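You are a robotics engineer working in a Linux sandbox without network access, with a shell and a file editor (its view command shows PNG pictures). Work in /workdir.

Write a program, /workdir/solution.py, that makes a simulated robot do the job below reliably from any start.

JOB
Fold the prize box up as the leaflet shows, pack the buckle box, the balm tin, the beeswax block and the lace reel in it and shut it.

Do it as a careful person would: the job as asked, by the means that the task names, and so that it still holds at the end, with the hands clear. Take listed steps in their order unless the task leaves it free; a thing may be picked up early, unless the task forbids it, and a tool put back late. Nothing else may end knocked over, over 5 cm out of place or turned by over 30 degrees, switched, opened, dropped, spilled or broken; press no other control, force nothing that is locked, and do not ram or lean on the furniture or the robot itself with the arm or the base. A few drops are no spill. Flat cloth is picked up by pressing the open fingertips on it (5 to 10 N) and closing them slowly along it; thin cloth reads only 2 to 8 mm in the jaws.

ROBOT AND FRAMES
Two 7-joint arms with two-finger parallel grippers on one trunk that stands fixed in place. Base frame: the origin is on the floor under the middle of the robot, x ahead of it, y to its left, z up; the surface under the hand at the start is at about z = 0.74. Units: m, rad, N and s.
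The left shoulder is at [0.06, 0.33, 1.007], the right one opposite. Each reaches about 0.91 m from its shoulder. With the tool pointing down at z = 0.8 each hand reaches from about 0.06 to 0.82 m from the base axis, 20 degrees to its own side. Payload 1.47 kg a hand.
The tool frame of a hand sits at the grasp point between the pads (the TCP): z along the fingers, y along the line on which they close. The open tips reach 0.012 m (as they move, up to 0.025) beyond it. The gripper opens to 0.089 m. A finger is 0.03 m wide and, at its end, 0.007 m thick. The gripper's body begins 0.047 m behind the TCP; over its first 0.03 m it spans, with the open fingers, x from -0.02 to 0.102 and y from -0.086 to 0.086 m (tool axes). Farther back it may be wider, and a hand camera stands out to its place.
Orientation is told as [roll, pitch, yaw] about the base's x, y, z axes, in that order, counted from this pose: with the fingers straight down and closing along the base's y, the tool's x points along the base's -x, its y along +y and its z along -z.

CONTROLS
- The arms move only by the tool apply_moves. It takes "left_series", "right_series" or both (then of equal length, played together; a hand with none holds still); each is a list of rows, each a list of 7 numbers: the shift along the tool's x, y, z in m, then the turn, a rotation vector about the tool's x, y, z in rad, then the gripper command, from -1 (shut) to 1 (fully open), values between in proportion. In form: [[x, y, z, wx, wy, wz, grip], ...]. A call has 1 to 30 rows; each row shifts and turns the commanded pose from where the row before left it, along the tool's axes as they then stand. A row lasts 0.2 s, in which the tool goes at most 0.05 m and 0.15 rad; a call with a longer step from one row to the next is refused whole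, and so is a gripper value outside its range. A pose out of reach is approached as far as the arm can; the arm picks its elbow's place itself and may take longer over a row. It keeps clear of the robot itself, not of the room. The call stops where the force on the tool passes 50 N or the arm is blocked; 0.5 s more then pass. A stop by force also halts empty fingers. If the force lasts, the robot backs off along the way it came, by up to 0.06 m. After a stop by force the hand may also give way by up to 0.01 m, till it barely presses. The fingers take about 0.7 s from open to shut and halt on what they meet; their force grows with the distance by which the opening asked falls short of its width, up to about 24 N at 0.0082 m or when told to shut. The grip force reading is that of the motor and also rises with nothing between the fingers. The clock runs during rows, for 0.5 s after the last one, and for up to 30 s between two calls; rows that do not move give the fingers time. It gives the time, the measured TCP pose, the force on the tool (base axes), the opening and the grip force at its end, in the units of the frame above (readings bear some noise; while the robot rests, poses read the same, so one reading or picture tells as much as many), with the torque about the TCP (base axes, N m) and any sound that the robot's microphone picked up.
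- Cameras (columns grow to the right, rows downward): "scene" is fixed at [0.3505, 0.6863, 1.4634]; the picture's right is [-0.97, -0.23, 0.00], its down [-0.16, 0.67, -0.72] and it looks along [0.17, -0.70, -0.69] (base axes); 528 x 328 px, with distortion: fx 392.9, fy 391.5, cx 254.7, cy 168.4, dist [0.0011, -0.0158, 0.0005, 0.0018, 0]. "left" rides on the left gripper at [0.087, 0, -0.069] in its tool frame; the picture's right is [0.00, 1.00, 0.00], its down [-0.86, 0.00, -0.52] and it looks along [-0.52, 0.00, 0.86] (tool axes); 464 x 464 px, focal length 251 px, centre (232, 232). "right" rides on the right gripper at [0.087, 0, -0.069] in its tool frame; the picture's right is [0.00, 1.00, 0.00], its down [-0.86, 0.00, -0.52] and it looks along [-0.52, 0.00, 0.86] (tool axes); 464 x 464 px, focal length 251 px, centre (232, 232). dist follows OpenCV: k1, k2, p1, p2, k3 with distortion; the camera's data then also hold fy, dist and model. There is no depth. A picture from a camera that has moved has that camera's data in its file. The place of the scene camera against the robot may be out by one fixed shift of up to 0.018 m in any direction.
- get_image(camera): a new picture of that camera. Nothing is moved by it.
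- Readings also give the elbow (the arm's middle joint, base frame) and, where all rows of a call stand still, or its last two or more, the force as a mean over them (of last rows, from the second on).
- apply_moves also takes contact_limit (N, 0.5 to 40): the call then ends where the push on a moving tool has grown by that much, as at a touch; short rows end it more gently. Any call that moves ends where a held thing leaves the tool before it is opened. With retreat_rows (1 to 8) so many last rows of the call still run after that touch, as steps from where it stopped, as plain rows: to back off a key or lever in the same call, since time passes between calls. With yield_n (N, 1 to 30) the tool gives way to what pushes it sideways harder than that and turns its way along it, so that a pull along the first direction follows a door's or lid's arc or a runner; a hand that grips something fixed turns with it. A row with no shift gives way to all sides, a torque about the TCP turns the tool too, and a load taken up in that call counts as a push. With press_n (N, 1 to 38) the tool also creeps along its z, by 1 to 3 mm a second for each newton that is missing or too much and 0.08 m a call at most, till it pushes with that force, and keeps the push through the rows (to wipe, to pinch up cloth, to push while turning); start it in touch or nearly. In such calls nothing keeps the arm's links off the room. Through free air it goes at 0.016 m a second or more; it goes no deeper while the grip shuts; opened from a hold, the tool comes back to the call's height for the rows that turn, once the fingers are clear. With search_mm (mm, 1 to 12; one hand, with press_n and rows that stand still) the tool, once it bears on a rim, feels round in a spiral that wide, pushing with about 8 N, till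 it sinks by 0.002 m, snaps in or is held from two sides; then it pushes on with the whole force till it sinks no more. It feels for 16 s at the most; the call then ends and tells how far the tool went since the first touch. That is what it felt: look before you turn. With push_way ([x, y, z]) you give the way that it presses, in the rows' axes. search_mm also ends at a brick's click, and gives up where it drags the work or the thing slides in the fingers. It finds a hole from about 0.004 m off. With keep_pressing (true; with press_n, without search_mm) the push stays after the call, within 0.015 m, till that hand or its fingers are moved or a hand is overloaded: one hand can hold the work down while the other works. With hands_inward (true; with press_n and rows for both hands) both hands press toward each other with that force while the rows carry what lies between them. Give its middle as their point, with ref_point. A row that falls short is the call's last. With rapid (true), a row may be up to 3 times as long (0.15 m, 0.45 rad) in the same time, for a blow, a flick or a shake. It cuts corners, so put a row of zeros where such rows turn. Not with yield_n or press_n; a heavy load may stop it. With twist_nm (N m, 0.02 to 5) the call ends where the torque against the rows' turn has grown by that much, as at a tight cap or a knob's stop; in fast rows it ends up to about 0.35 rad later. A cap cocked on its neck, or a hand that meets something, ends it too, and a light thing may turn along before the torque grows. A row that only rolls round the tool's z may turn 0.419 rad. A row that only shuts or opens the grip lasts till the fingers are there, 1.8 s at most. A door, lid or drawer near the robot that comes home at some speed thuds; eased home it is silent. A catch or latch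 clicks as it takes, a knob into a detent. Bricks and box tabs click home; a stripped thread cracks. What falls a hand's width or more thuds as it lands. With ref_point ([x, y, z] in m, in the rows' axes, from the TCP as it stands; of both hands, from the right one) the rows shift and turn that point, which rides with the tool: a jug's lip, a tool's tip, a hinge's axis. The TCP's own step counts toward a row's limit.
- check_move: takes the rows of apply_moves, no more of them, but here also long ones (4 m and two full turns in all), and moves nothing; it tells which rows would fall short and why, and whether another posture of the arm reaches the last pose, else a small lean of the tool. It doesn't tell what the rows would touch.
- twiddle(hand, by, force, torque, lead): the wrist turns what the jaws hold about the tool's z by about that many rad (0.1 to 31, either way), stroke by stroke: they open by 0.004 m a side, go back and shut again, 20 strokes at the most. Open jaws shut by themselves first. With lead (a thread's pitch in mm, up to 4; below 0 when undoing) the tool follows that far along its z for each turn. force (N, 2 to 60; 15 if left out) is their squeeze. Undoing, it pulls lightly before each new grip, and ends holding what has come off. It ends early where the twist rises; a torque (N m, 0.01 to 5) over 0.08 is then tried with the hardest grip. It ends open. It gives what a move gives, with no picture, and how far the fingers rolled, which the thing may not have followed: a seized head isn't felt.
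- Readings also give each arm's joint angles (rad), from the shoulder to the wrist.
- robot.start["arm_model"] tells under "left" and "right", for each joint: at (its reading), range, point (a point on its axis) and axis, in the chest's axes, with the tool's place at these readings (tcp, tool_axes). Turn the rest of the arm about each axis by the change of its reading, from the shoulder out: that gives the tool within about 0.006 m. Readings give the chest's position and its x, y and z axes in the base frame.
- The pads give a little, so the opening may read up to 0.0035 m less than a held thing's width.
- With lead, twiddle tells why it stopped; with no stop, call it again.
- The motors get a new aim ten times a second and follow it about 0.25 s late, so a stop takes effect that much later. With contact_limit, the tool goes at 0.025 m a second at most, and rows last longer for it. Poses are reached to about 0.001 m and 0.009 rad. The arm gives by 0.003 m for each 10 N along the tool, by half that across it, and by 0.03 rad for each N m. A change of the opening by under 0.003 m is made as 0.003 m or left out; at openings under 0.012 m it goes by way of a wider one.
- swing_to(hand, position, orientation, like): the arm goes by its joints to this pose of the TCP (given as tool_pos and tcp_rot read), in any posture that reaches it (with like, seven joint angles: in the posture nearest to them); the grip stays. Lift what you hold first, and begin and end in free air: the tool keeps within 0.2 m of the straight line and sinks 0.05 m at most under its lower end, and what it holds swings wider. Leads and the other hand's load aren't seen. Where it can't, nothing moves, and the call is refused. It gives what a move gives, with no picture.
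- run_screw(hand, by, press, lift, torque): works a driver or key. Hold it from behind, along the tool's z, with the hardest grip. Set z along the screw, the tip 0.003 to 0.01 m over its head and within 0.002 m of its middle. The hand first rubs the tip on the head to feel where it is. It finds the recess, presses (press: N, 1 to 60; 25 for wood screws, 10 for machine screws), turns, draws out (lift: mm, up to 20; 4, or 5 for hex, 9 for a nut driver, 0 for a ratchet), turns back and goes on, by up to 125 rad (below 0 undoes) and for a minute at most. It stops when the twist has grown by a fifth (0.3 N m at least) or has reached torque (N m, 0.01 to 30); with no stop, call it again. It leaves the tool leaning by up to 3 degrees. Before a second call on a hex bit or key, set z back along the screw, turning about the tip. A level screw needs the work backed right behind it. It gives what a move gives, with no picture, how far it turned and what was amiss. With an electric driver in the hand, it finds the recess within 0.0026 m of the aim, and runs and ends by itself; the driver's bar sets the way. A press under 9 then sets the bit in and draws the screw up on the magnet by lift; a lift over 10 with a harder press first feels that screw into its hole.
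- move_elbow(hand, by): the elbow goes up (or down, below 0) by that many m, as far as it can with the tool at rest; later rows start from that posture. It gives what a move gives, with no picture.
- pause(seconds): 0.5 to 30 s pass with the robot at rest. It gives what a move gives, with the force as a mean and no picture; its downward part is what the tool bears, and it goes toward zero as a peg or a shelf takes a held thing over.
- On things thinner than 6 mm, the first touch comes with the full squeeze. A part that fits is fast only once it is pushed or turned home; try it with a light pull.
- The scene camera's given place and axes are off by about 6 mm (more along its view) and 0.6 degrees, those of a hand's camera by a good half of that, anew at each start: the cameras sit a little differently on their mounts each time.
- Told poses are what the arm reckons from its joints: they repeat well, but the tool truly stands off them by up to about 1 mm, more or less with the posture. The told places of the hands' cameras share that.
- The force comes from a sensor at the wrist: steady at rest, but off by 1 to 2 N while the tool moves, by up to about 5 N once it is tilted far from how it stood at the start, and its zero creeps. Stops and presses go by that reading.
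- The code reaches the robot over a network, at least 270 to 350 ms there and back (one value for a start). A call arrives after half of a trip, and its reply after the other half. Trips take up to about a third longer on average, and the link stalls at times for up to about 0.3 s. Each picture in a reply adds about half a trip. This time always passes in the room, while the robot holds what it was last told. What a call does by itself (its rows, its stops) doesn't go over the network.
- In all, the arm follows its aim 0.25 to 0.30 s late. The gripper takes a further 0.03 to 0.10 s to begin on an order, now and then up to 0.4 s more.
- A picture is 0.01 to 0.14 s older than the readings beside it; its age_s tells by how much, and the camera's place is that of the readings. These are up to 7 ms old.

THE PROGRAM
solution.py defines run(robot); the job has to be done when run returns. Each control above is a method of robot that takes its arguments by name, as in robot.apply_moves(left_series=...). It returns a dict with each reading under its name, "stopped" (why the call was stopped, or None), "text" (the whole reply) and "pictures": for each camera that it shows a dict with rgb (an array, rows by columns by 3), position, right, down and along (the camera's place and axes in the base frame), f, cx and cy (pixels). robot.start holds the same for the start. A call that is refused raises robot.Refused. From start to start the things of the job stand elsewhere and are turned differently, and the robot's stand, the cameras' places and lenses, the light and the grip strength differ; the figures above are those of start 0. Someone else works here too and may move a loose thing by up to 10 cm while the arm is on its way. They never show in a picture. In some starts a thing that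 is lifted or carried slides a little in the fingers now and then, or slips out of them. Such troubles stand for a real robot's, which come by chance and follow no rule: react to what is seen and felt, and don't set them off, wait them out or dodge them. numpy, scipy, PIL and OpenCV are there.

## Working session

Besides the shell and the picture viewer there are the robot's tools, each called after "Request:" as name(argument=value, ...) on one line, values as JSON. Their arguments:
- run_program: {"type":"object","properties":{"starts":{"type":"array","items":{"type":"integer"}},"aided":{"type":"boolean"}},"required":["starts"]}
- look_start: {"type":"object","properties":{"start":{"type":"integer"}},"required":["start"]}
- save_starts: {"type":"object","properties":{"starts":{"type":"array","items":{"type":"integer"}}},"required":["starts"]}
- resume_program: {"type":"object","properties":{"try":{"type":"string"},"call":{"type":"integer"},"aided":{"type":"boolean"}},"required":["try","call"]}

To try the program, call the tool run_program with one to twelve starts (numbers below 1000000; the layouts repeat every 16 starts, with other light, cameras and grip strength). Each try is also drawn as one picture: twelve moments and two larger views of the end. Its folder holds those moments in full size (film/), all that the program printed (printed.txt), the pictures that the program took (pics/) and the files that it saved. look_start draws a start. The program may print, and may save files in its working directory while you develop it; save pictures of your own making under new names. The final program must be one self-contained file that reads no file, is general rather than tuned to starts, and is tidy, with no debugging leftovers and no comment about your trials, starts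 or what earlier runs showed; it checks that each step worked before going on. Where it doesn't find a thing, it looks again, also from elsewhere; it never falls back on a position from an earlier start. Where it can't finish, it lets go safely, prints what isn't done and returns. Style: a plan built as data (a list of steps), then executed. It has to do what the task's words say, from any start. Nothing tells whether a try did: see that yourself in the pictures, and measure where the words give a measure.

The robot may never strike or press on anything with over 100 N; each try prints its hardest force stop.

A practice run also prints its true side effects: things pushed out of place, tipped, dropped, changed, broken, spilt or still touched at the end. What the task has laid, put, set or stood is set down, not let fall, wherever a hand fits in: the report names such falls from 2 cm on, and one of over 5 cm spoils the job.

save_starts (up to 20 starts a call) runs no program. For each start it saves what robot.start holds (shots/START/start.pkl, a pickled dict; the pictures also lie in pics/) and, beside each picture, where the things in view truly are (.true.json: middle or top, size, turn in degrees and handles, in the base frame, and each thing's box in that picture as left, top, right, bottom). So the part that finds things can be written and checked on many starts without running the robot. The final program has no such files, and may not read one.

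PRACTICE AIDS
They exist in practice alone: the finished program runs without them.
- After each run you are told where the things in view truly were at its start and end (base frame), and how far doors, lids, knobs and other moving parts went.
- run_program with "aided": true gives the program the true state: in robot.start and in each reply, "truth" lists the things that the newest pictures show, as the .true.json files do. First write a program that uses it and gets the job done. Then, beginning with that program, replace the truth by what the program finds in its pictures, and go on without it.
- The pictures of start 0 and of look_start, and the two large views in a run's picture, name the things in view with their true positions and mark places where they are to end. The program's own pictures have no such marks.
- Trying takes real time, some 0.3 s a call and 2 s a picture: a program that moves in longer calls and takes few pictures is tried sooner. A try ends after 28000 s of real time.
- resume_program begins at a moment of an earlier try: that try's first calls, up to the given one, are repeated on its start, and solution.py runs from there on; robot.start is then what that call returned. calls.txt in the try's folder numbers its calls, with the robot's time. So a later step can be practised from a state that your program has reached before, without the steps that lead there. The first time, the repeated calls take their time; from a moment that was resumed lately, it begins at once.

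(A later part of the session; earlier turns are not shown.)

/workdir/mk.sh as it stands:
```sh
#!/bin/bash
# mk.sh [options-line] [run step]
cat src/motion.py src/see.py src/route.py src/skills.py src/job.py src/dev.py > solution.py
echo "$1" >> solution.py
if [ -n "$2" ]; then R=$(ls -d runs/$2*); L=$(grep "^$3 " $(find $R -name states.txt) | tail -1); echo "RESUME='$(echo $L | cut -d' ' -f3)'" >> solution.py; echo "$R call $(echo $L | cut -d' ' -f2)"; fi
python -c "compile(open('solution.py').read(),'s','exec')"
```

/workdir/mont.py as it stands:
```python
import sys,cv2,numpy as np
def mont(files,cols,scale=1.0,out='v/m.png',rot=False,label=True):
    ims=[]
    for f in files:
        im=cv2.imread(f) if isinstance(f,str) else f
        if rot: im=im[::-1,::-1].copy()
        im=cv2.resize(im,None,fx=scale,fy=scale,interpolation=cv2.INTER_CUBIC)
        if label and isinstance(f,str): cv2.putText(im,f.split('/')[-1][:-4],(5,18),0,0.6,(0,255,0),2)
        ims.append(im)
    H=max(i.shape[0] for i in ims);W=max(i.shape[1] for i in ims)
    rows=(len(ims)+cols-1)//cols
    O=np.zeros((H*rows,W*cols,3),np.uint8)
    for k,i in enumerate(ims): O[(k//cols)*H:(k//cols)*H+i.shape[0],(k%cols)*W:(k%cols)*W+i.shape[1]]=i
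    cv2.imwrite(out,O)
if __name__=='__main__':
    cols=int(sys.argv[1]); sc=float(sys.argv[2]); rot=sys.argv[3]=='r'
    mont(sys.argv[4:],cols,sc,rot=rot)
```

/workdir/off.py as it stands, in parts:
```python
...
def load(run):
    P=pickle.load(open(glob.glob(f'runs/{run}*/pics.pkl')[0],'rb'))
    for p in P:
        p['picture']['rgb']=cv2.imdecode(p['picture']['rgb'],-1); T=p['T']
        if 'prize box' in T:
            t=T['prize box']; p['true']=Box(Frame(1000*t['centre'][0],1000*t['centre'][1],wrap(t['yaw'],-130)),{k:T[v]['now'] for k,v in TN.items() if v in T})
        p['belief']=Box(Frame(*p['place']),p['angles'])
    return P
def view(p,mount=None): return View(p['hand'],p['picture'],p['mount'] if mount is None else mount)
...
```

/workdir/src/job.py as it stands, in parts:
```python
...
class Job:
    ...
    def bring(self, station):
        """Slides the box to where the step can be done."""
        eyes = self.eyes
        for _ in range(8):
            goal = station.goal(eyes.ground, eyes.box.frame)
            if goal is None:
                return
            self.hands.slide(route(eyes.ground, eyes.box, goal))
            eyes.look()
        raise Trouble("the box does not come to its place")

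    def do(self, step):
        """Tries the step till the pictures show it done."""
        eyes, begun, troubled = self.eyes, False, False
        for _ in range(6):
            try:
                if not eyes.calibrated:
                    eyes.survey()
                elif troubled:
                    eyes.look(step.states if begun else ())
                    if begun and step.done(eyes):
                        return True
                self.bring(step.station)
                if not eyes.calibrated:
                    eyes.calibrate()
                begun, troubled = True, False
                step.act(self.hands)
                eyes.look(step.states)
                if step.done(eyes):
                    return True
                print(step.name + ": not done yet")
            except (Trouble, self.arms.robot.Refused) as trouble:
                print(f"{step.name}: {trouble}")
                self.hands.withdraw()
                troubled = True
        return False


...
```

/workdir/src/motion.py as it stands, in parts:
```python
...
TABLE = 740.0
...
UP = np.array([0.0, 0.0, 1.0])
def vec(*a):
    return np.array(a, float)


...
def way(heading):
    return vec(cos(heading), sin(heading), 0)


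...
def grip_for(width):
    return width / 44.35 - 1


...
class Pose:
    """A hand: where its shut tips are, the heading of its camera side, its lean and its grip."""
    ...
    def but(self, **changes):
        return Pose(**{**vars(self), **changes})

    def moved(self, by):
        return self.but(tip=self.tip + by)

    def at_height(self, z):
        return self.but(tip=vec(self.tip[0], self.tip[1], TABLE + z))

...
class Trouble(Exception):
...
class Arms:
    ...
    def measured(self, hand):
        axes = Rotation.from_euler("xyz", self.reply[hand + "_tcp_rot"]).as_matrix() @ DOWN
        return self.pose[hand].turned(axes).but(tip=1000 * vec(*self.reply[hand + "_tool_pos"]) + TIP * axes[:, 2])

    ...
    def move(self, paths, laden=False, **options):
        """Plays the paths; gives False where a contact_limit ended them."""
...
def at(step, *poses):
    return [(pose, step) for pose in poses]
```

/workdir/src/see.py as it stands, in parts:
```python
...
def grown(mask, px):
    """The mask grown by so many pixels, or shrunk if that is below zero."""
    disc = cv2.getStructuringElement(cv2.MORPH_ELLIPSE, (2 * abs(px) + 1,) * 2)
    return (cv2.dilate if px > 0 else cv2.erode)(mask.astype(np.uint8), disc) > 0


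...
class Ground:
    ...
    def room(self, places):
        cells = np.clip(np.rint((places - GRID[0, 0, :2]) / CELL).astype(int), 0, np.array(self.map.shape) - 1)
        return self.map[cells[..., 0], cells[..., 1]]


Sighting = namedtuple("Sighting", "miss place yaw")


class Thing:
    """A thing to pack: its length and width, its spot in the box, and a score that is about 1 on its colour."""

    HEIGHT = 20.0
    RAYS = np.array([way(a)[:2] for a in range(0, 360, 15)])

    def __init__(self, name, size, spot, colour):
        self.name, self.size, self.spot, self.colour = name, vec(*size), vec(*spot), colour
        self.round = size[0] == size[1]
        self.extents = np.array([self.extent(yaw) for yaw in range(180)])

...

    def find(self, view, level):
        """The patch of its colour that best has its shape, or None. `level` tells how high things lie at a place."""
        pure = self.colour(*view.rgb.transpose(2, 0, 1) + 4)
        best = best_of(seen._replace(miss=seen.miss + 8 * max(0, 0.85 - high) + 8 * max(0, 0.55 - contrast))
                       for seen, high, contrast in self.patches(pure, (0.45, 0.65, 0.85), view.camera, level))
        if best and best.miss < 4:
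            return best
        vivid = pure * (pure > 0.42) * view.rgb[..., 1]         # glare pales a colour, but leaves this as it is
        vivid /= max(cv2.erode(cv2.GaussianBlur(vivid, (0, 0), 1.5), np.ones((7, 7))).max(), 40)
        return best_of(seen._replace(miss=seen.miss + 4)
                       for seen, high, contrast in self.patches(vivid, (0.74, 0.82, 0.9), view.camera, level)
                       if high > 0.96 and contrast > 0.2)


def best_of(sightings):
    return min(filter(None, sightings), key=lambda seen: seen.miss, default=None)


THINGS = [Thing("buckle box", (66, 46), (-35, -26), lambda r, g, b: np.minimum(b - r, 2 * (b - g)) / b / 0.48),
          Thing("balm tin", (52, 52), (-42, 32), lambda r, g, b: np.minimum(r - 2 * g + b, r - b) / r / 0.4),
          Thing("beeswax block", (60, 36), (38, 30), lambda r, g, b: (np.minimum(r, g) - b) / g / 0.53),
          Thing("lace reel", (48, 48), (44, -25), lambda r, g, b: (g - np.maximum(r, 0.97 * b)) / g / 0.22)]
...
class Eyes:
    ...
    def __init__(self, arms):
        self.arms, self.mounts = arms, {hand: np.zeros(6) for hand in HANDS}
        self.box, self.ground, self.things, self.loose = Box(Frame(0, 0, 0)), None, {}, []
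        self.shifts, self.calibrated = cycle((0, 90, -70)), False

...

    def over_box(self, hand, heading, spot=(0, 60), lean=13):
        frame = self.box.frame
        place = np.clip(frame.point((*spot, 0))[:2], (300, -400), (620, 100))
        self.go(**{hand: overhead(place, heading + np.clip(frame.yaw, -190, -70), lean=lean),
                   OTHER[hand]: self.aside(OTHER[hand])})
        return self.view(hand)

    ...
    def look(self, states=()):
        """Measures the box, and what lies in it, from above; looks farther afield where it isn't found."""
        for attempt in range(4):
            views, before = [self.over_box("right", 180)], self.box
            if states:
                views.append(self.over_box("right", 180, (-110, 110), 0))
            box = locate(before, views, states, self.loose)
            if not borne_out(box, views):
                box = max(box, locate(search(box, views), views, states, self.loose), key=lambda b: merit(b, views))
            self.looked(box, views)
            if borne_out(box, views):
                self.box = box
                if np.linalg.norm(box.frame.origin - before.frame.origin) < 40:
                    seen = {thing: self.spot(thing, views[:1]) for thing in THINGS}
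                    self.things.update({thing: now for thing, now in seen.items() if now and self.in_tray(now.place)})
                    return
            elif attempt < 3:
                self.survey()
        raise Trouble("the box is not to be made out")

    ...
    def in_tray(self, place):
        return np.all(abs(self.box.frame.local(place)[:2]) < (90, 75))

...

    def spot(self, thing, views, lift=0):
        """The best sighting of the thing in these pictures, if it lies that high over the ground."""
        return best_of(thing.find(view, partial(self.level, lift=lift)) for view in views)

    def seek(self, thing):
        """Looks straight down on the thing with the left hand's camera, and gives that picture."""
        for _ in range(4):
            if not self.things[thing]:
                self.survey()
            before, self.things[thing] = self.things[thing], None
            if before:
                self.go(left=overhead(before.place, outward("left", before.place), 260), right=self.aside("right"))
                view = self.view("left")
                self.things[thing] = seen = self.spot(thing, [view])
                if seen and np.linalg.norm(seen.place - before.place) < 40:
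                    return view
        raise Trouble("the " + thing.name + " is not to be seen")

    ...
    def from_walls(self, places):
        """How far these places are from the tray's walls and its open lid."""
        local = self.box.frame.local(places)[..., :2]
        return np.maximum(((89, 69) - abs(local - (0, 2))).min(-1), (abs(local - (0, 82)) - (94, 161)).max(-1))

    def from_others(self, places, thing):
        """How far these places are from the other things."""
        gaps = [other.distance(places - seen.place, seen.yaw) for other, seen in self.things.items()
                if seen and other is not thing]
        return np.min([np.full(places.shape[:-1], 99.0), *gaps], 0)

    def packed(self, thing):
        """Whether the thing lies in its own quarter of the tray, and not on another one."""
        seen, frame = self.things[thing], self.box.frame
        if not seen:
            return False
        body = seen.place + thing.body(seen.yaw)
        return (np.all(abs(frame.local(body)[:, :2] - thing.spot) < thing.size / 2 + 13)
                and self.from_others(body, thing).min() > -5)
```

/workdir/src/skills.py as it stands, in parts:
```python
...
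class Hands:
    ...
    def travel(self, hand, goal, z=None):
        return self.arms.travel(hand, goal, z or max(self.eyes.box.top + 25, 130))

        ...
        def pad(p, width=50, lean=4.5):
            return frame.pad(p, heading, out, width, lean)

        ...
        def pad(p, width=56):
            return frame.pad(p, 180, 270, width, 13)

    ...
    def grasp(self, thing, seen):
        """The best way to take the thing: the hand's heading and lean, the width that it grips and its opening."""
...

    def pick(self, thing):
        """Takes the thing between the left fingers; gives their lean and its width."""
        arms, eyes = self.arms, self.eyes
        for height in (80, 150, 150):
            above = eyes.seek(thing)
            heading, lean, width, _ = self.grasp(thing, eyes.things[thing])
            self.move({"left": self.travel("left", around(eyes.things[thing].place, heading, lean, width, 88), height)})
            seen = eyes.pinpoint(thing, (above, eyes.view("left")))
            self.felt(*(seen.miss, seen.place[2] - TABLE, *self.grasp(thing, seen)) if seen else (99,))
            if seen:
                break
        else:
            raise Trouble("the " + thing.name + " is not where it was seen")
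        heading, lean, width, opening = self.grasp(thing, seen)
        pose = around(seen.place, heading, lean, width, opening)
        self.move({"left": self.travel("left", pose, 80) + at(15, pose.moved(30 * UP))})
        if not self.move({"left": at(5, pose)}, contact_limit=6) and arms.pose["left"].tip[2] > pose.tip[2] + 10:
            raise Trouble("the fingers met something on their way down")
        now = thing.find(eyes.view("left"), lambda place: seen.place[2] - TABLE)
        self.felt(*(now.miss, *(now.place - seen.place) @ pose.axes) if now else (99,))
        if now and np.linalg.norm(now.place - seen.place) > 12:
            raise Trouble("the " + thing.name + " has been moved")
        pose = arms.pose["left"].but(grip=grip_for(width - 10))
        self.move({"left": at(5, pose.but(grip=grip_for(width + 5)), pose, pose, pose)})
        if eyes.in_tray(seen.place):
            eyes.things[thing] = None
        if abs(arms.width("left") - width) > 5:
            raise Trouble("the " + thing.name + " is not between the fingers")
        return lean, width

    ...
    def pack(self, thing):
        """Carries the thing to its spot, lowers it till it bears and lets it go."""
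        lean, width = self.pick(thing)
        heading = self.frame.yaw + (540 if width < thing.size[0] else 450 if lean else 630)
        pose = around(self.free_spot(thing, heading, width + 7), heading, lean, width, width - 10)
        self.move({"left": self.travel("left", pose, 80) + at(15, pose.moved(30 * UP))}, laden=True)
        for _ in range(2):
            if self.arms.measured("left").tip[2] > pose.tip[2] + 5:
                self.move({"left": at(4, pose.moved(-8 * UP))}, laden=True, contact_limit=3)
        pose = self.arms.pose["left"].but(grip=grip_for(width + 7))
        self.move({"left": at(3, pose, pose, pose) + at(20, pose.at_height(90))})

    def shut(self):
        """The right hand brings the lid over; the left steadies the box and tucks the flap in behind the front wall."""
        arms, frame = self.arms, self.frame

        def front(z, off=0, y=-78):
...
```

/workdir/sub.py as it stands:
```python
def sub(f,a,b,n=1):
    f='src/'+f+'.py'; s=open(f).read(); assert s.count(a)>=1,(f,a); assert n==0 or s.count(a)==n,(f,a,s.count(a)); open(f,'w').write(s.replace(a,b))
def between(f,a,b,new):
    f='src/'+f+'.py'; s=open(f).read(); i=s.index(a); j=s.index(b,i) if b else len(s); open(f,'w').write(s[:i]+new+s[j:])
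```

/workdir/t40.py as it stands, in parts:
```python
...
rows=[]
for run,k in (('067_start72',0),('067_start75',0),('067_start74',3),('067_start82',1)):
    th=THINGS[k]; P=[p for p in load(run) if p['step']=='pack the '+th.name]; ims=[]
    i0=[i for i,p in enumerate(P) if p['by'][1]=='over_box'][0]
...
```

View /workdir/v/m.png

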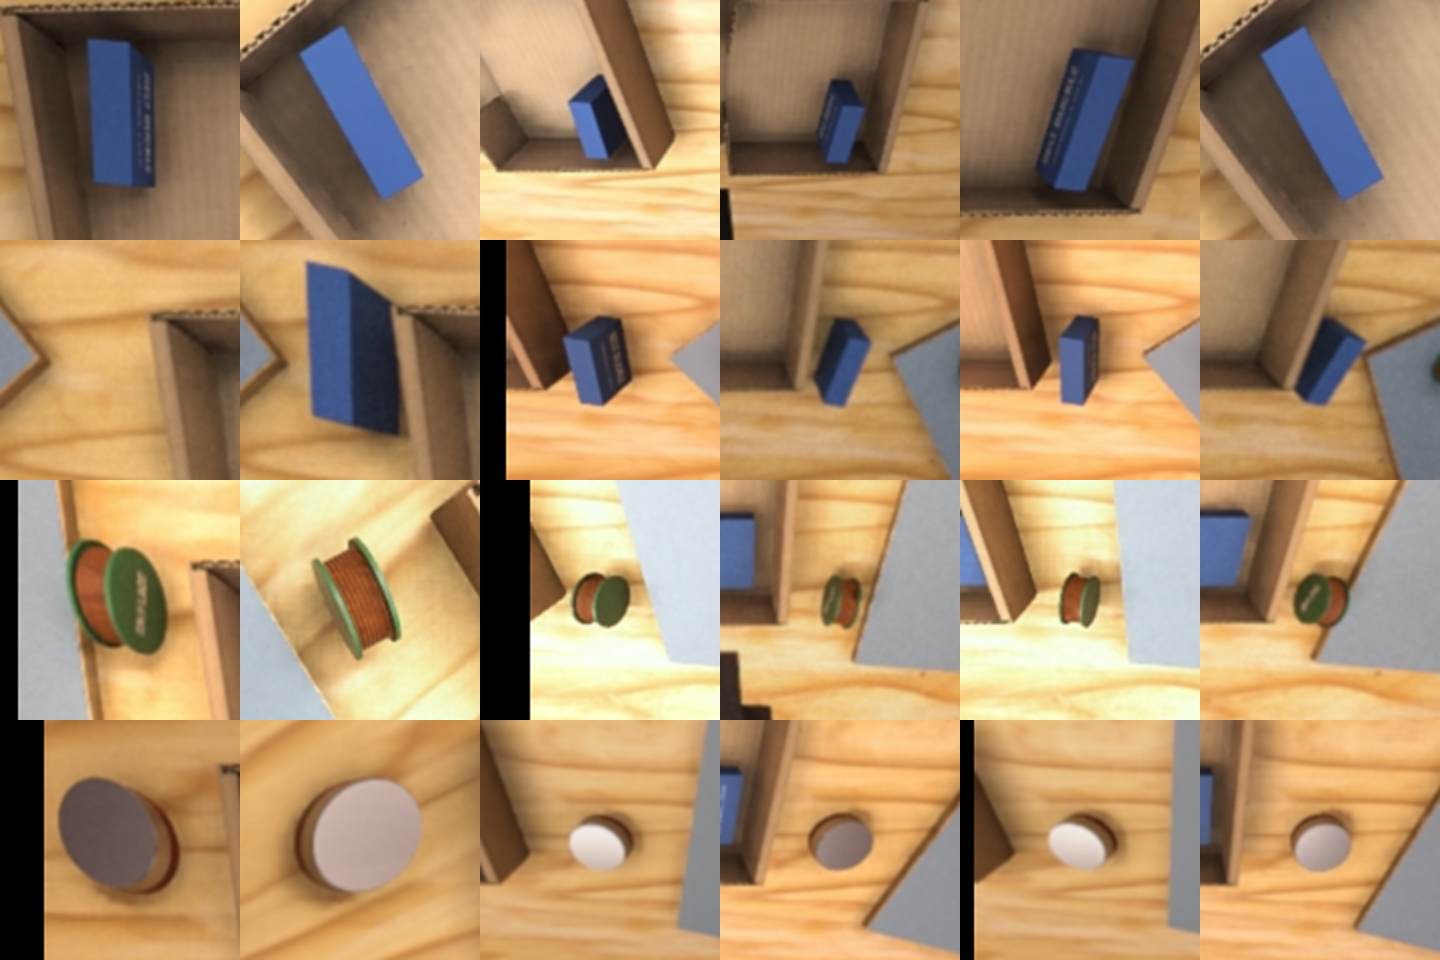

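```bash
cd /workdir && cat > ed.py <<'E'
from sub import *
sub('see','''Sighting = namedtuple("Sighting", "miss place yaw")
''','''Sighting = namedtuple("Sighting", "miss place yaw")
ODD = 50        # a sighting that misses by so much has the thing's colour, but not the shape in which it lies flat
''')
sub('see','''    """A thing to pack: its length and width, its spot in the box, and a score that is about 1 on its colour."""''',
'''    """A thing to pack: its length and width, its spot in the box, and scores that are about 1 on its faces."""''')
sub('see','''size, spot, colour):
        self.name, self.size, self.spot, self.colour = name, vec(*size), vec(*spot), colour''','''size, spot, *colours):
        self.name, self.size, self.spot, self.colours = name, vec(*size), vec(*spot), colours''')
between('see','    def find(self, view, level):','def best_of(','''    def scores(self, view):
        """How pure its main colour is at each pixel, and how vivid: glare pales the first, but not the second."""
        pure = self.colours[0](*view.rgb.transpose(2, 0, 1) + 4)
        vivid = pure * (pure > 0.42) * view.rgb[..., 1]
        return pure, vivid / max(cv2.erode(cv2.GaussianBlur(vivid, (0, 0), 1.5), np.ones((7, 7))).max(), 40)

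    def find(self, view, level):
        """The patch of its colour that best has its shape, or None. `level` tells how high things lie at a place."""
        for rank, colour in enumerate(self.colours):
            patches = self.patches(colour(*view.rgb.transpose(2, 0, 1) + 4), (0.45, 0.65, 0.85), view.camera, level)
            best = best_of(seen._replace(miss=seen.miss + 8 * max(0, 0.85 - high) + 8 * max(0, 0.55 - contrast))
                           for seen, high, contrast in patches)
            if best and best.miss < 4:
                return best._replace(miss=best.miss + 8 * rank)
        patches = self.patches(self.scores(view)[1], (0.74, 0.82, 0.9), view.camera, level)
        return best_of(seen._replace(miss=seen.miss + 4) for seen, high, contrast in patches if high > 0.96 and contrast > 0.2)

    def blots(self, view):
        """The patches of its colour that have about its size, whatever their shape; the yaw is their long way."""
        pure, vivid = self.scores(view)
        mask = (pure > 0.7) & (vivid > 0.5) & (view.clear > 0)
        count, labels = cv2.connectedComponents(grown(mask, 9).astype(np.uint8))
        for label in range(1, count):
            pixels = np.argwhere(mask & (labels == label))[:, ::-1]
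            places = view.camera.places(pixels, 35)[:, :2]
            middle, sides, yaw = cv2.minAreaRect(places.astype(np.float32))
            if len(pixels) > 60 and 35 < max(sides) < 95:
                yield Sighting(ODD + 1 / pure[tuple(pixels.T[::-1])].mean(), vec(*middle, TABLE), yaw + 90 * (sides[1] > sides[0]))


''')
sub('see','''lambda r, g, b: np.minimum(r - 2 * g + b, r - b) / r / 0.4),
''','''lambda r, g, b: np.minimum(r - 2 * g + b, r - b) / r / 0.4,
                lambda r, g, b: np.minimum(4 * b / r - 2.4, 21 - 20 * g / r)),
''')
sub('see','''        self.shifts, self.calibrated = cycle((0, 90, -70)), False''','''        self.shifts, self.calibrated, self.fell = cycle((0, 90, -70)), False, {}''')
between('see','    def spot(self, thing, views, lift=0):','    def seek(','''    def spot(self, thing, views, lift=0):
        """The best sighting of the thing in these pictures, if it lies that high over the ground or has fallen."""
        seen = best_of(thing.find(view, partial(self.level, lift=lift)) for view in views)
        if seen or thing not in self.fell:
            return seen
        return best_of(blot for view in views for blot in thing.blots(view)
                       if np.linalg.norm(blot.place - self.fell[thing]) < 280)

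''')
sub('see','''        """Whether the thing lies in its own quarter of the tray, and not on another one."""
        seen, frame = self.things[thing], self.box.frame
        if not seen:''','''        """Whether the thing has been set down in its own quarter of the tray, and not on another one."""
        seen, frame = self.things[thing], self.box.frame
        if not seen or thing in self.fell:''')
E
python ed.py; cat > t41.py <<'E'
exec(open('off.py').read())
rows=[]
for run,k in (('067_start72',0),('067_start75',0),('067_start74',3),('067_start82',1)):
    th=THINGS[k]; P=[p for p in load(run) if p['step']=='pack the '+th.name]
    i0=[i for i,p in enumerate(P) if p['by'][1]=='over_box'][-1 if 0 else 0]; print(run)
    for p in P[i0:i0+16]:
        v=view(p); t=p['T'][th.name]; c=1000*np.array(t['centre']); s=th.find(v,lambda q:3)
        f=lambda s:f"({s.miss:.1f} {np.linalg.norm(s.place[:2]-c[:2]):.0f}mm {(s.yaw-t['yaw']+90)%180-90:.0f})"
        print('  ',p['n'],p['by'][1],v.camera.pixels(c).round(),s and f(s),*map(f,th.blots(v)))
# false blots and false undersides elsewhere
from collections import Counter
C=Counter(); B=[]
for d in sorted(glob.glob('runs/06[57]_*')):
    for p in load(d[5:]):
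        if p['by'][1] in('survey','seek') and p['step'].startswith('pack') or p['n']<10:
            v=view(p); C['views']+=1
            for th in THINGS:
                if th.name not in p['T']: continue
                c=1000*np.array(p['T'][th.name]['centre']); s=th.find(v,lambda q:3)
                if s and np.linalg.norm(s.place[:2]-c[:2])>30: B.append((d[5:],p['n'],th.name,round(float(s.miss),1),s.place.round()))
                for b in th.blots(v):
                    if np.linalg.norm(b.place[:2]-c[:2])>30 and np.linalg.norm(b.place[:2]-(500,50))<300: C[th.name]+=1
print(C); print(*B,sep='\n')
E
time python t41.py
```

```text
067_start72
   322 over_box [141. 111.] (3.9 5mm 1) (50.9 1mm 2)
   324 seek [232. 150.] None (50.9 2mm -1)
   326 survey [ 61. 259.] None (51.0 13mm -3)
   327 survey [306. 259.] None (50.9 13mm -2)
   330 survey [-34.  64.] None
   331 survey [349.  65.] (3.6 8mm 1) (50.9 1mm 0)
   333 seek [235. 149.] None (50.9 2mm -1)
   335 survey [144. 258.] None (51.0 10mm -1)
   336 survey [388. 259.] None (50.9 10mm -1)
   339 survey [98. 64.] None (50.9 7mm -1)
   340 survey [476.  66.] None
   342 survey [109. 260.] None (51.0 10mm -2)
   343 survey [353. 258.] None (50.9 12mm 0)
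   346 survey [40. 64.] (3.6 10mm -1) (50.9 9mm -3)
   347 survey [419.  64.] (2.2 11mm 1) (50.9 0mm -1)
   349 seek [240. 146.] None (50.9 2mm -1)
067_start75
   297 over_box [-150.   36.] None
   299 seek [230. 213.] (0.6 4mm 2) (51.1 3mm 0)
   301 seek [238. 150.] (0.7 3mm 1) (51.2 3mm -0)
   303 pick [239. 224.] (1.4 7mm 1) (51.0 4mm -0)
   306 pick [244. 295.] (2.3 13mm 3) (51.0 9mm -1)
   314 over_box [69. 71.] (3.5 11mm 3) (50.9 8mm -2)
   317 seek [489. 116.] None
   319 survey [ 47. 220.] None (51.2 13mm 2)
   320 survey [311. 222.] None (51.0 7mm -5)
   322 survey [-81. -26.] None
   323 survey [367. -25.] None
   325 survey [138. 222.] None (51.2 7mm 0)
   326 survey [401. 222.] None (51.0 12mm -0)
   329 survey [ 72. -28.] None
   330 survey [525. -25.] None
   332 survey [ 99. 221.] None (51.2 7mm 3)
067_start74
   418 over_box [51. 63.] None (51.1 4mm -4)
   420 seek [276. 145.] None
   422 survey [ 35. 234.] None
   423 survey [295. 232.] None
   426 survey [-98.   3.] None
   427 survey [336.   4.] None
   429 survey [123. 233.] None
   430 survey [382. 234.] None
   433 survey [52.  7.] None
   434 survey [482.   5.] None
   436 survey [ 85. 234.] None
   437 survey [344. 232.] None
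   440 survey [-12.   5.] None
   441 survey [416.   4.] None
   448 over_box [51. 60.] None
   450 survey [ 36. 233.] None
067_start82
   361 over_box [38. 77.] (11.8 3mm 14)
   364 seek [372. 154.] (10.0 2mm 14)
   366 survey [102. 229.] (11.2 4mm 14)
   367 survey [356. 230.] None
   369 survey [16.  6.] None
   370 survey [440.  -4.] None
   372 survey [ 53. 230.] (11.9 3mm 14)
   373 survey [307. 230.] (10.9 4mm 14)
   376 survey [-62.   9.] None
   377 survey [357.  -1.] None
   379 survey [140. 229.] (10.7 3mm 14)
   380 survey [394. 232.] None
   383 survey [79.  4.] (11.2 9mm 14)
   384 survey [503.  -4.] None
   391 over_box [35. 79.] (11.9 3mm 14)
   393 survey [101. 231.] (11.2 3mm 14)
Counter({'views': 631, 'beeswax block': 578, 'buckle box': 10, 'balm tin': 2, 'lace reel': 2})
('065_start1034', 346, 'balm tin', 11.2, array([455., -42., 743.]))
('065_start1056', 323, 'balm tin', 11.2, array([361., 305., 743.]))
('065_start1056', 337, 'balm tin', 11.5, array([157., 330., 743.]))
('065_start50', 343, 'balm tin', 11.7, array([508.,   4., 743.]))
('065_start52', 340, 'balm tin', 11.8, array([478., 339., 743.]))
('065_start52', 342, 'balm tin', 11.7, array([357., 357., 743.]))
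('067_start74', 426, 'balm tin', 7.7, array([1058., -250.,  743.]))
('067_start75', 379, 'balm tin', 11.8, array([ 194., -587.,  743.]))
('067_start75', 400, 'balm tin', 11.7, array([ 195., -588.,  743.]))
('067_start79', 298, 'buckle box', 3.3, array([490.,  74., 743.]))
('067_start79', 299, 'buckle box', 2.7, array([496.,  71., 743.]))
('067_start79', 304, 'buckle box', 0.7, array([498.,  76., 743.]))
('067_start82', 4, 'balm tin', 1.9, array([562., 106., 743.]))
real	1m34.901s
user	1m35.583s
sys	0m4.098s
```

```bash
cd /workdir && cat > t42.py <<'E'
exec(open('off.py').read())
th=THINGS[3]; ims=[];im2=[]
for p in load('067_start74'):
    if p['n'] in(418,420,422,423,429,433):
        v=view(p); c=1000*np.array(p['T'][th.name]['centre']); x,y=v.camera.pixels(c).round().astype(int); pure,viv=th.scores(v)
        cr=lambda im:cv2.resize(np.pad(im,((40,40),(40,40),(0,0)))[y:y+80,x:x+80],None,fx=3,fy=3,interpolation=cv2.INTER_NEAREST)
        ims.append(cr(v.rgb.clip(0,255).astype(np.uint8)[...,::-1])); im2.append(cr(cv2.applyColorMap(((pure+1)*100).clip(0,255).astype(np.uint8),cv2.COLORMAP_JET)))
        w=pure[max(y-40,0):y+40,max(x-40,0):x+40]; print(p['n'],[(w>t).sum() for t in(0,.2,.35,.5,.7)],(pure>.2).sum(),np.percentile(pure[:280],(50,90,99))*10)
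mont(ims+im2,6)
E
python t42.py
```

```text
418 [np.int64(2168), np.int64(950), np.int64(760), np.int64(628), np.int64(373)] 950 [-12.6  -1.3   0.7]
420 [np.int64(391), np.int64(256), np.int64(208), np.int64(146), np.int64(48)] 256 [-1.3  1.   1.5]
422 [np.int64(2791), np.int64(122), np.int64(52), np.int64(16), np.int64(1)] 122 [-7.3  0.9  1.5]
423 [np.int64(1235), np.int64(0), np.int64(0), np.int64(0), np.int64(0)] 0 [-11.8  -1.5   0.4]
429 [np.int64(1788), np.int64(1), np.int64(0), np.int64(0), np.int64(0)] 1 [-6.8  1.   1.5]
433 [np.int64(638), np.int64(438), np.int64(285), np.int64(164), np.int64(69)] 438 [-6.7 -0.1  1.3]
```

View /workdir/v/m.png

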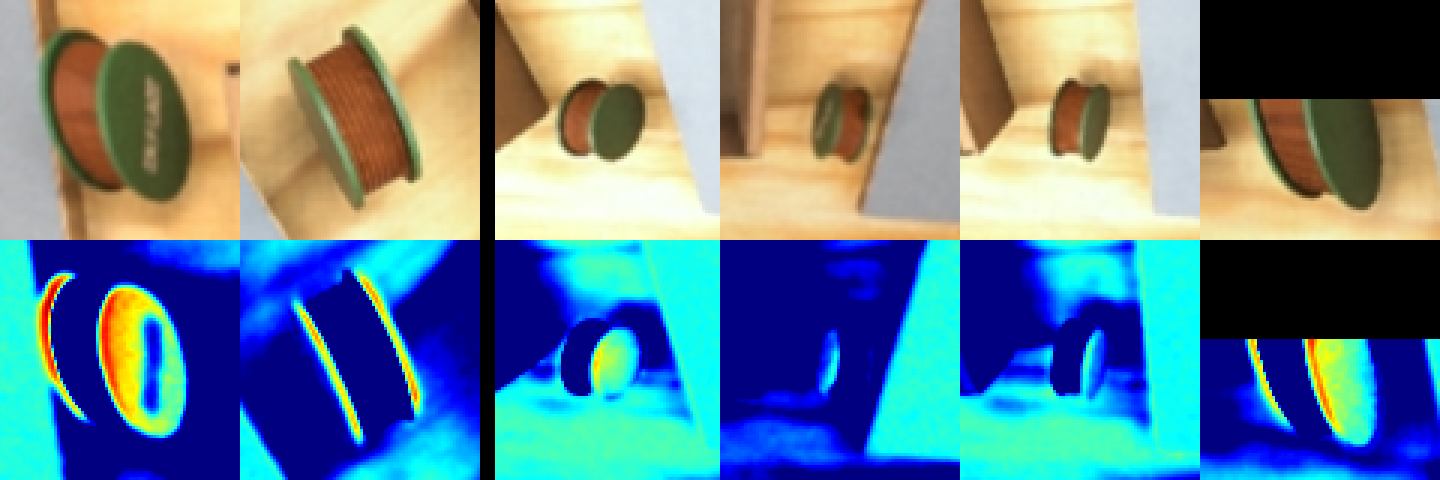

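```bash
cd /workdir && cat > ed.py <<'E'
from sub import *
between('see','    def scores(self, view):','def best_of(','''    def find(self, view, level, face=0):
        """The patch of its colour that best has its shape, or None. `level` tells how high things lie at a place."""
        pure = self.colours[face](*view.rgb.transpose(2, 0, 1) + 4)
        best = best_of(seen._replace(miss=seen.miss + 8 * max(0, 0.85 - high) + 8 * max(0, 0.55 - contrast))
                       for seen, high, contrast in self.patches(pure, (0.45, 0.65, 0.85), view.camera, level))
        if best and best.miss < 4:
            return best
        vivid = pure * (pure > 0.42) * view.rgb[..., 1]         # glare pales a colour, but leaves this as it is
        vivid /= max(cv2.erode(cv2.GaussianBlur(vivid, (0, 0), 1.5), np.ones((7, 7))).max(), 40)
        return best_of(seen._replace(miss=seen.miss + 4)
                       for seen, high, contrast in self.patches(vivid, (0.74, 0.82, 0.9), view.camera, level)
                       if high > 0.96 and contrast > 0.2)

    def blots(self, view):
        """The patches of its colour that have about its size, whatever their shape; the yaw is their long way."""
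        pure = self.colours[0](*view.rgb.transpose(2, 0, 1) + 4)
        pure[view.rgb.max(2) < 60] = 0
        mask = pure > max(0.3, np.percentile(pure[:280], 90) + 0.25)
        count, labels = cv2.connectedComponents(grown(mask, 12).astype(np.uint8))
        for label in range(1, count):
            blot = mask & (labels == label)
            places = view.camera.places(np.argwhere(blot)[:, ::-1], 35)[:, :2]
            middle, sides, yaw = cv2.minAreaRect(places.astype(np.float32))
            if blot.sum() > 50 and 32 < max(sides) < 95:
                bright = (pure * view.rgb[..., 1])[blot].mean()
                yield Sighting(ODD + 100 / bright, vec(*middle, TABLE), yaw + 90 * (sides[1] > sides[0]))


''')
between('see','    def spot(self, thing, views, lift=0):','    def seek(','''    def spot(self, thing, views, lift=0):
        """The best sighting of the thing, if it lies that high over the ground; one that fell may lie any way up."""
        level = partial(self.level, lift=lift)
        seen = best_of(thing.find(view, level) for view in views)
        if seen or thing not in self.fell:
            return seen
        others = [thing.find(view, level, face) for view in views for face in range(1, len(thing.colours))]
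        others += [blot for view in views for blot in thing.blots(view)]
        return best_of(seen for seen in others if seen and np.linalg.norm(seen.place - self.fell[thing]) < 280)

''')
sub('see',"""                    self.things.update({thing: now for thing, now in seen.items() if now and self.in_tray(now.place)})
""","""                    self.things.update({thing: now for thing, now in seen.items()
                                        if now and (self.in_tray(now.place) or thing in self.fell)})
""")
sub('see',"""                if seen and np.linalg.norm(seen.place - before.place) < 40:""","""                if seen and np.linalg.norm(seen.place - before.place) < 30:""")
sub('skills','''    def pick(self, thing):''','''    def topple(self, thing, heading, lean):
        """Presses lightly on a thing that stands on edge or leans, and draws it over to where there is more room."""
        eyes, seen = self.eyes, self.eyes.things[thing]
        sides = np.array([way(seen.yaw + 90), way(seen.yaw - 90)])
        beside = seen.place + sides[:, None] * vec(20, 35, 50)[:, None]
        side = sides[np.minimum(eyes.from_walls(beside), eyes.from_others(beside, thing)).min(1).argmax()]
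        pose = Pose(seen.place + 3 * side + 18 * UP, heading, -lean * way(heading))
        self.move({"left": self.travel("left", pose, 100) + at(15, pose.at_height(82))})
        if not self.move({"left": at(4, pose)}, contact_limit=2):
            pose = self.arms.pose["left"].moved(36 * side)
            self.move({"left": at(3, pose) + at(20, pose.at_height(90))})

    def pick(self, thing):''')
sub('skills','''            heading, lean, width, _ = self.grasp(thing, eyes.things[thing])
''','''            heading, lean, width, _ = self.grasp(thing, eyes.things[thing])
            if eyes.things[thing].miss > ODD:
                self.topple(thing, heading, lean)
                raise Trouble("the " + thing.name + " did not lie flat")
''')
between('skills','''        self.move({"left": self.travel("left", pose, 80) + at(15, pose.moved(30 * UP))}, laden=True)''','''        pose = self.arms.pose["left"].but(grip=grip_for(width + 7))''','''        try:
            self.move({"left": self.travel("left", pose, 80) + at(15, pose.moved(30 * UP))}, laden=True)
            for _ in range(2):
                if self.arms.measured("left").tip[2] > pose.tip[2] + 5:
                    self.move({"left": at(4, pose.moved(-8 * UP))}, laden=True, contact_limit=3)
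        except Trouble:
            self.eyes.fell[thing] = place = self.arms.pose["left"].at_height(0).tip
            self.eyes.things[thing] = Sighting(ODD, place, 0)
            raise
        self.eyes.fell.pop(thing, None)
''')
sub('job',"for _ in range(6):\n            try:","for _ in range(8):\n            try:")
E
python ed.py; time python t41.py | awk 'NR>34 || NR%4==0'
```

```text
   326 survey [ 61. 259.] None
   333 seek [235. 149.] None (50.9 2mm -0)
   340 survey [476.  66.] None (52.8 28mm 37)
   347 survey [419.  64.] (2.2 11mm 1) (51.6 3mm -0) (52.0 653mm -27)
   299 seek [230. 213.] (0.6 4mm 2) (51.4 3mm -0)
   314 over_box [69. 71.] (3.5 11mm 3) (51.3 2mm -2)
   322 survey [-81. -26.] None
   329 survey [ 72. -28.] None
067_start74
   418 over_box [51. 63.] None (51.4 2mm 89)
   420 seek [276. 145.] None (51.1 2mm 0)
   422 survey [ 35. 234.] None
   423 survey [295. 232.] None
   426 survey [-98.   3.] None
   427 survey [336.   4.] None (52.2 4mm -40)
   429 survey [123. 233.] None
   430 survey [382. 234.] None (52.4 11mm 8)
   433 survey [52.  7.] None
   434 survey [482.   5.] None
   436 survey [ 85. 234.] None
   437 survey [344. 232.] None
   440 survey [-12.   5.] None
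   441 survey [416.   4.] None (52.3 8mm -79)
   448 over_box [51. 60.] None (51.5 4mm 86)
   450 survey [ 36. 233.] None (52.5 10mm -23)
067_start82
   361 over_box [38. 77.] None (53.7 39mm -3)
   364 seek [372. 154.] None
   366 survey [102. 229.] None
   367 survey [356. 230.] None
   369 survey [16.  6.] None
   370 survey [440.  -4.] None
   372 survey [ 53. 230.] None
   373 survey [307. 230.] None
   376 survey [-62.   9.] None
   377 survey [357.  -1.] None
   379 survey [140. 229.] None
   380 survey [394. 232.] None
   383 survey [79.  4.] None
   384 survey [503.  -4.] None
   391 over_box [35. 79.] None (53.5 40mm -2)
   393 survey [101. 231.] None
Counter({'views': 631, 'beeswax block': 87, 'balm tin': 77, 'buckle box': 23, 'lace reel': 12})
('067_start74', 426, 'balm tin', 7.7, array([1058., -250.,  743.]))
('067_start79', 298, 'buckle box', 3.3, array([490.,  74., 743.]))
('067_start79', 299, 'buckle box', 2.7, array([496.,  71., 743.]))
('067_start79', 304, 'buckle box', 0.7, array([498.,  76., 743.]))
('067_start82', 4, 'balm tin', 1.9, array([562., 106., 743.]))
real	1m24.943s
user	1m25.491s
sys	0m3.475s
```

```bash
cd /workdir && cat > ed.py <<'E'
from sub import *
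between('see','''        mask = pure > max(0.3, np.percentile''','def best_of(','''        for least in np.maximum((0.3, 0.7), np.percentile(pure[:280], 90) + 0.25):
            count, labels = cv2.connectedComponents(grown(pure > least, 12).astype(np.uint8))
            for blot in ((pure > least) & (labels == label) for label in range(1, count)):
                places = view.camera.places(np.argwhere(blot)[:, ::-1], 35)[:, :2]
                middle, (length, width), yaw = cv2.minAreaRect(places.astype(np.float32))
                vivid = (pure * view.rgb[..., 1])[blot].mean()
                if blot.sum() > 50 and 32 < max(length, width) < 95 and vivid > 35:
                    yield Sighting(ODD + 100 / vivid, vec(*middle, TABLE), yaw + 90 * (width > length))


''')
sub('see',"""        others += [blot for view in views for blot in thing.blots(view)]
""","""        others += [blot for view in views for blot in thing.blots(view)
                   if all(np.linalg.norm(blot.place - place) > 25 for place in self.empty)]
""")
sub('see',"""        self.shifts, self.calibrated, self.fell = cycle((0, 90, -70)), False, {}""","""        self.shifts, self.calibrated = cycle((0, 90, -70)), False
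        self.fell, self.empty = {}, []      # where things slipped away, and where a finger then felt for them in vain""")
sub('skills',"""        if not self.move({"left": at(4, pose)}, contact_limit=2):
            pose = self""","""        if self.move({"left": at(4, pose)}, contact_limit=2):
            eyes.empty.append(seen.place)
        else:
            pose = self""")
E
python ed.py; python t41.py | awk '/seek|Counter/ || NR<12'; bash mk.sh "KEEP=False
_l0=_load
def _load(job):
    i=_l0(job); th=THINGS[i-11]; job.eyes.fell[th]=p=job.arms.pose['left'].at_height(0).tip; job.eyes.things[th]=Sighting(ODD,p,0); return i" 067_start72 11; grep -n " pack t" runs/067_start{72,74,75,82}/moves.txt | cut -c1-90
```

```text
067_start72
   322 over_box [141. 111.] (3.9 5mm 1) (51.4 3mm -0) (51.3 3mm 1)
   324 seek [232. 150.] None (50.9 2mm -0) (50.8 2mm -0)
   326 survey [ 61. 259.] None (51.0 8mm -10)
   327 survey [306. 259.] None (51.6 5mm 1) (51.5 3mm 3)
   330 survey [-34.  64.] None
   331 survey [349.  65.] (3.6 8mm 1) (51.5 3mm -0) (51.4 2mm 0)
   333 seek [235. 149.] None (50.9 2mm -0) (50.9 2mm -0)
   335 survey [144. 258.] None (51.0 6mm -4)
   336 survey [388. 259.] None (51.7 5mm -1) (51.6 1mm 10)
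   339 survey [98. 64.] None (50.9 3mm -7) (50.9 3mm -2)
   349 seek [240. 146.] None (50.9 2mm -0) (50.9 2mm -1)
   299 seek [230. 213.] (0.6 4mm 2) (51.4 3mm -0) (51.3 3mm 1)
   301 seek [238. 150.] (0.7 3mm 1) (51.4 3mm 0) (51.3 3mm 0)
   317 seek [489. 116.] None
   420 seek [276. 145.] None (51.1 2mm 0)
   364 seek [372. 154.] None
Counter({'views': 631, 'beeswax block': 168, 'buckle box': 34, 'balm tin': 34, 'lace reel': 20})
runs/067_start72 call 307
runs/067_start72/moves.txt:321:[11] pack the buckle box (call 307) q7,-8,2,126,0,62,9 q15,
runs/067_start72/moves.txt:330:316 pack t=790.5 L(-35,-25,81) e1 w81 box(5,3) 2/0 
runs/067_start74/moves.txt:313:[11] pack the buckle box (call 299) q13,-14,17,131,5,62,27 
runs/067_start74/moves.txt:322:308 pack t=782.8 L(-68,-174,80) e0 w81 box(1,1) 0/0 
runs/067_start74/moves.txt:338:325 pack t=820.8 L(-36,-24,37) e1 w45 box(1,1) -0/0 
runs/067_start74/moves.txt:339:326 pack t=823.7 L(-35,-25,6) e9 w45 box(1,1) -0/0 stopped 
runs/067_start74/moves.txt:340:327 pack t=827.2 L(-36,-24,88) e2 w54 box(1,1) -0/0 
runs/067_start74/moves.txt:343:[12] pack the balm tin (call 329) q45,-14,-13,131,-3,62,34 
runs/067_start74/moves.txt:352:338 pack t=847.7 L(-5,-242,81) e1 w69 box(1,1) 0/0 
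runs/067_start74/moves.txt:381:368 pack t=913.0 L(-41,32,34) e1 w52 box(1,1) 0/0 
runs/067_start74/moves.txt:382:369 pack t=915.8 L(-41,32,4) e8 w52 box(1,1) 0/0 stopped in
runs/067_start74/moves.txt:383:370 pack t=918.6 L(-42,32,90) e1 w60 box(1,1) 0/0 
runs/067_start74/moves.txt:386:[13] pack the beeswax block (call 372) q64,-15,-30,131,-9,6
runs/067_start74/moves.txt:396:382 pack t=944.6 L(38,30,79) e1 w76 box(1,1) 0/0 
runs/067_start74/moves.txt:411:397 pack t=989.3 L(38,30,37) e1 w36 box(1,1) 0/0 
runs/067_start74/moves.txt:412:398 pack t=992.2 L(38,30,7) e8 w36 box(1,1) 0/0 stopped in 
runs/067_start74/moves.txt:413:399 pack t=994.8 L(38,30,90) e1 w43 box(1,1) 0/0 
runs/067_start74/moves.txt:416:[14] pack the lace reel (call 401) q27,-14,4,132,1,61,30 q8
runs/067_start74/moves.txt:426:412 pack t=1017.9 L(-56,-114,80) e1 w67 box(1,1) 0/0 
runs/067_start75/moves.txt:295:[11] pack the buckle box (call 283) q24,-22,2,139,1,63,26 q
runs/067_start75/moves.txt:319:308 pack t=813.7 L(-40,-43,80) e1 w81 box(-0,3) -1/0 
runs/067_start82/moves.txt:323:[11] pack the buckle box (call 318) q1,-14,27,130,7,62,25 q
runs/067_start82/moves.txt:332:327 pack t=827.5 L(-34,-193,80) e0 w82 box(1,1) -0/0 
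runs/067_start82/moves.txt:347:342 pack t=861.0 L(-36,-26,32) e1 w65 box(1,2) -0/0 
runs/067_start82/moves.txt:348:343 pack t=863.7 L(-36,-26,3) e9 w65 box(1,3) -0/0 stopped 
runs/067_start82/moves.txt:349:344 pack t=866.4 L(-35,-26,90) e0 w73 box(1,3) -0/0 
runs/067_start82/moves.txt:352:[12] pack the balm tin (call 346) q32,-12,-2,131,-1,62,121 
runs/067_start82/moves.txt:361:355 pack t=888.6 L(-41,32,80) e1 w68 box(1,6) -1/0 
```

```bash
cd /workdir && cat > mkm.sh <<'E'
#!/bin/bash
# mkm.sh "opts" run:step:call ...   several resume states in one file, told apart by the clock
bash mk.sh "$1"; shift; echo "MANY={}" >> solution.py
for a in "$@"; do IFS=: read R S C <<< "$a"; T=$(awk -v c=$C '$1==c{print $2}' runs/$R/calls.txt); L=$(grep "^$S " runs/$R/states.txt | tail -1 | cut -d' ' -f3); echo "MANY[$T]='$L'" >> solution.py; echo $R $C $T; done
cat >> solution.py <<'P'
_run1=run
def run(robot):
    global RESUME
    RESUME=MANY[min(MANY,key=lambda t:abs(t-robot.start['clock']))]; _run1(robot)
P
E
bash mkm.sh "KEEP=False
_l0=_load
def _load(job):
    global UNTIL
    i=_l0(job); UNTIL=i; th=THINGS[i-11]; job.eyes.fell[th]=p=job.arms.pose['left'].at_height(0).tip; job.eyes.things[th]=Sighting(ODD,p,0); job.hands.withdraw(); job.eyes.look(); return i" 067_start72:11:316 067_start74:14:412 067_start75:11:308 067_start82:12:355
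```

```text
067_start72 316 790.5
067_start74 412 1017.9
067_start75 308 813.7
067_start82 355 888.6
```

Request:
resume_program(try="067_start72", call=316, aided=true)

```text
start 72: the program ran to its end; ended at 1148 s after 95 calls; force stops 0; side effects: pz buckle was dropped, not set down; buckle box was let fall 6 cm into its place; picture: runs/068_start72/film.png
truly, at the start (base frame, m): prize box middle [0.566, -0.111, 0.741], turned -171.0 degrees; buckle box middle [0.703, 0.243, 0.762], turned -172.0 degrees; prize box inside top [0.566, -0.112, 0.743], turned -171.0 degrees; balm tin middle [0.688, 0.352, 0.762], turned -172.0 degrees; beeswax block middle [0.589, 0.338, 0.761], turned -172.0 degrees; lace reel middle [0.604, 0.229, 0.762], turned -172.0 degrees; prize box right side middle [0.451, -0.128, 0.741], turned to 0.0 degrees (shut 90.0, open 0.0); prize box right front ear middle [0.436, -0.027, 0.741], turned to -0.0 degrees (shut 90.0, open 0.0); prize box right back ear middle [0.467, -0.228, 0.741], turned to 0.0 degrees (shut 90.0, open 0.0); prize box front wall middle [0.551, -0.011, 0.741], turned to -0.0 degrees (shut 90.0, open 0.0); prize box wall top middle [0.547, 0.017, 0.741], turned to -0.0 degrees (shut 90.0, open 0.0); prize box back wall middle [0.582, -0.211, 0.741], turned to -0.0 degrees (shut 90.0, open 0.0); prize box inner wall middle [0.542, 0.044, 0.741], turned to -0.0 degrees (shut 90.0, open 0.0); prize box right lid wing middle [0.492, -0.325, 0.741], turned to 0.0 degrees (shut 90.0, open 0.0); prize box left side middle [0.681, -0.093, 0.741], turned to 0.0 degrees (shut 90.0, open 0.0); prize box lid middle [0.596, -0.306, 0.741], turned to 0.0 degrees (shut 90.0, open 0.0)
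truly, at the end (base frame, m): prize box middle [0.493, -0.053, 0.741], turned -179.0 degrees; buckle box middle [0.538, -0.021, 0.766], turned 175.0 degrees; prize box inside top [0.493, -0.054, 0.743], turned -179.0 degrees; balm tin middle [0.688, 0.352, 0.762], turned -172.0 degrees; beeswax block middle [0.589, 0.338, 0.761], turned -172.0 degrees; lace reel middle [0.604, 0.229, 0.762], turned -172.0 degrees; prize box lid flap middle [0.495, -0.28, 0.871], turned to 73.3 degrees (shut 90.0, open 0.0); prize box lid middle [0.495, -0.228, 0.811], turned to -0.5 degrees (shut 90.0, open 0.0); prize box right lid wing middle [0.408, -0.221, 0.828], turned to 92.6 degrees (shut 90.0, open 0.0); prize box left lid wing middle [0.581, -0.219, 0.828], turned to 92.0 degrees (shut 90.0, open 0.0); small prize board middle [0.647, 0.286, 0.746], turned -172.0 degrees; prize box wall top middle [0.492, 0.021, 0.791], turned to 89.1 degrees (shut 90.0, open 0.0); prize box back wall middle [0.494, -0.149, 0.756], turned to 35.4 degrees (shut 90.0, open 0.0); prize box front wall middle [0.492, 0.024, 0.766], turned to 89.4 degrees (shut 90.0, open 0.0); prize box inner wall middle [0.492, 0.017, 0.767], turned to 90.1 degrees (shut 90.0, open 0.0); prize box right back ear middle [0.429, -0.129, 0.766], turned to 84.6 degrees (shut 90.0, open 0.0)
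truly, parts that move: prize box right side turns from 90 (shut) to 0 (open) degrees: 0 at the start, 0 to 153 on the way, 89.3 at the end; prize box right front ear turns from 90 (shut) to 0 (open) degrees: -0 at the start, -53.2 to 143.9 on the way, 89.6 at the end; prize box right back ear turns from 90 (shut) to 0 (open) degrees: 0 at the start, -53.2 to 146.4 on the way, 84.6 at the end; prize box front wall turns from 90 (shut) to 0 (open) degrees: -0 at the start, -0 to 90.9 on the way, 89.4 at the end; prize box wall top turns from 90 (shut) to 0 (open) degrees: -0 at the start, -0 to 97.7 on the way, 89.1 at the end; prize box back wall turns from 90 (shut) to 0 (open) degrees: -0 at the start, -0.2 to 89.2 on the way, 35.4 at the end; prize box inner wall turns from 90 (shut) to 0 (open) degrees: -0 at the start, -0.3 to 102 on the way, 90.1 at the end; prize box right lid wing turns from 90 (shut) to 0 (open) degrees: 0 at the start, 0 to 154.8 on the way, 92.6 at the end
pack the buckle box: the buckle box did not lie flat
pack the buckle box: the buckle box did not lie flat
pack the buckle box: the buckle box did not lie flat
pack the buckle box: the buckle box did not lie flat
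pack the buckle box: the buckle box did not lie flat
pack the buckle box: the buckle box did not lie flat
pack the buckle box: the buckle box did not lie flat
pack the buckle box: the buckle box did not lie flat
Not done: pack the buckle box; pack the balm tin; pack the beeswax block; pack the lace reel; shut the lid
```

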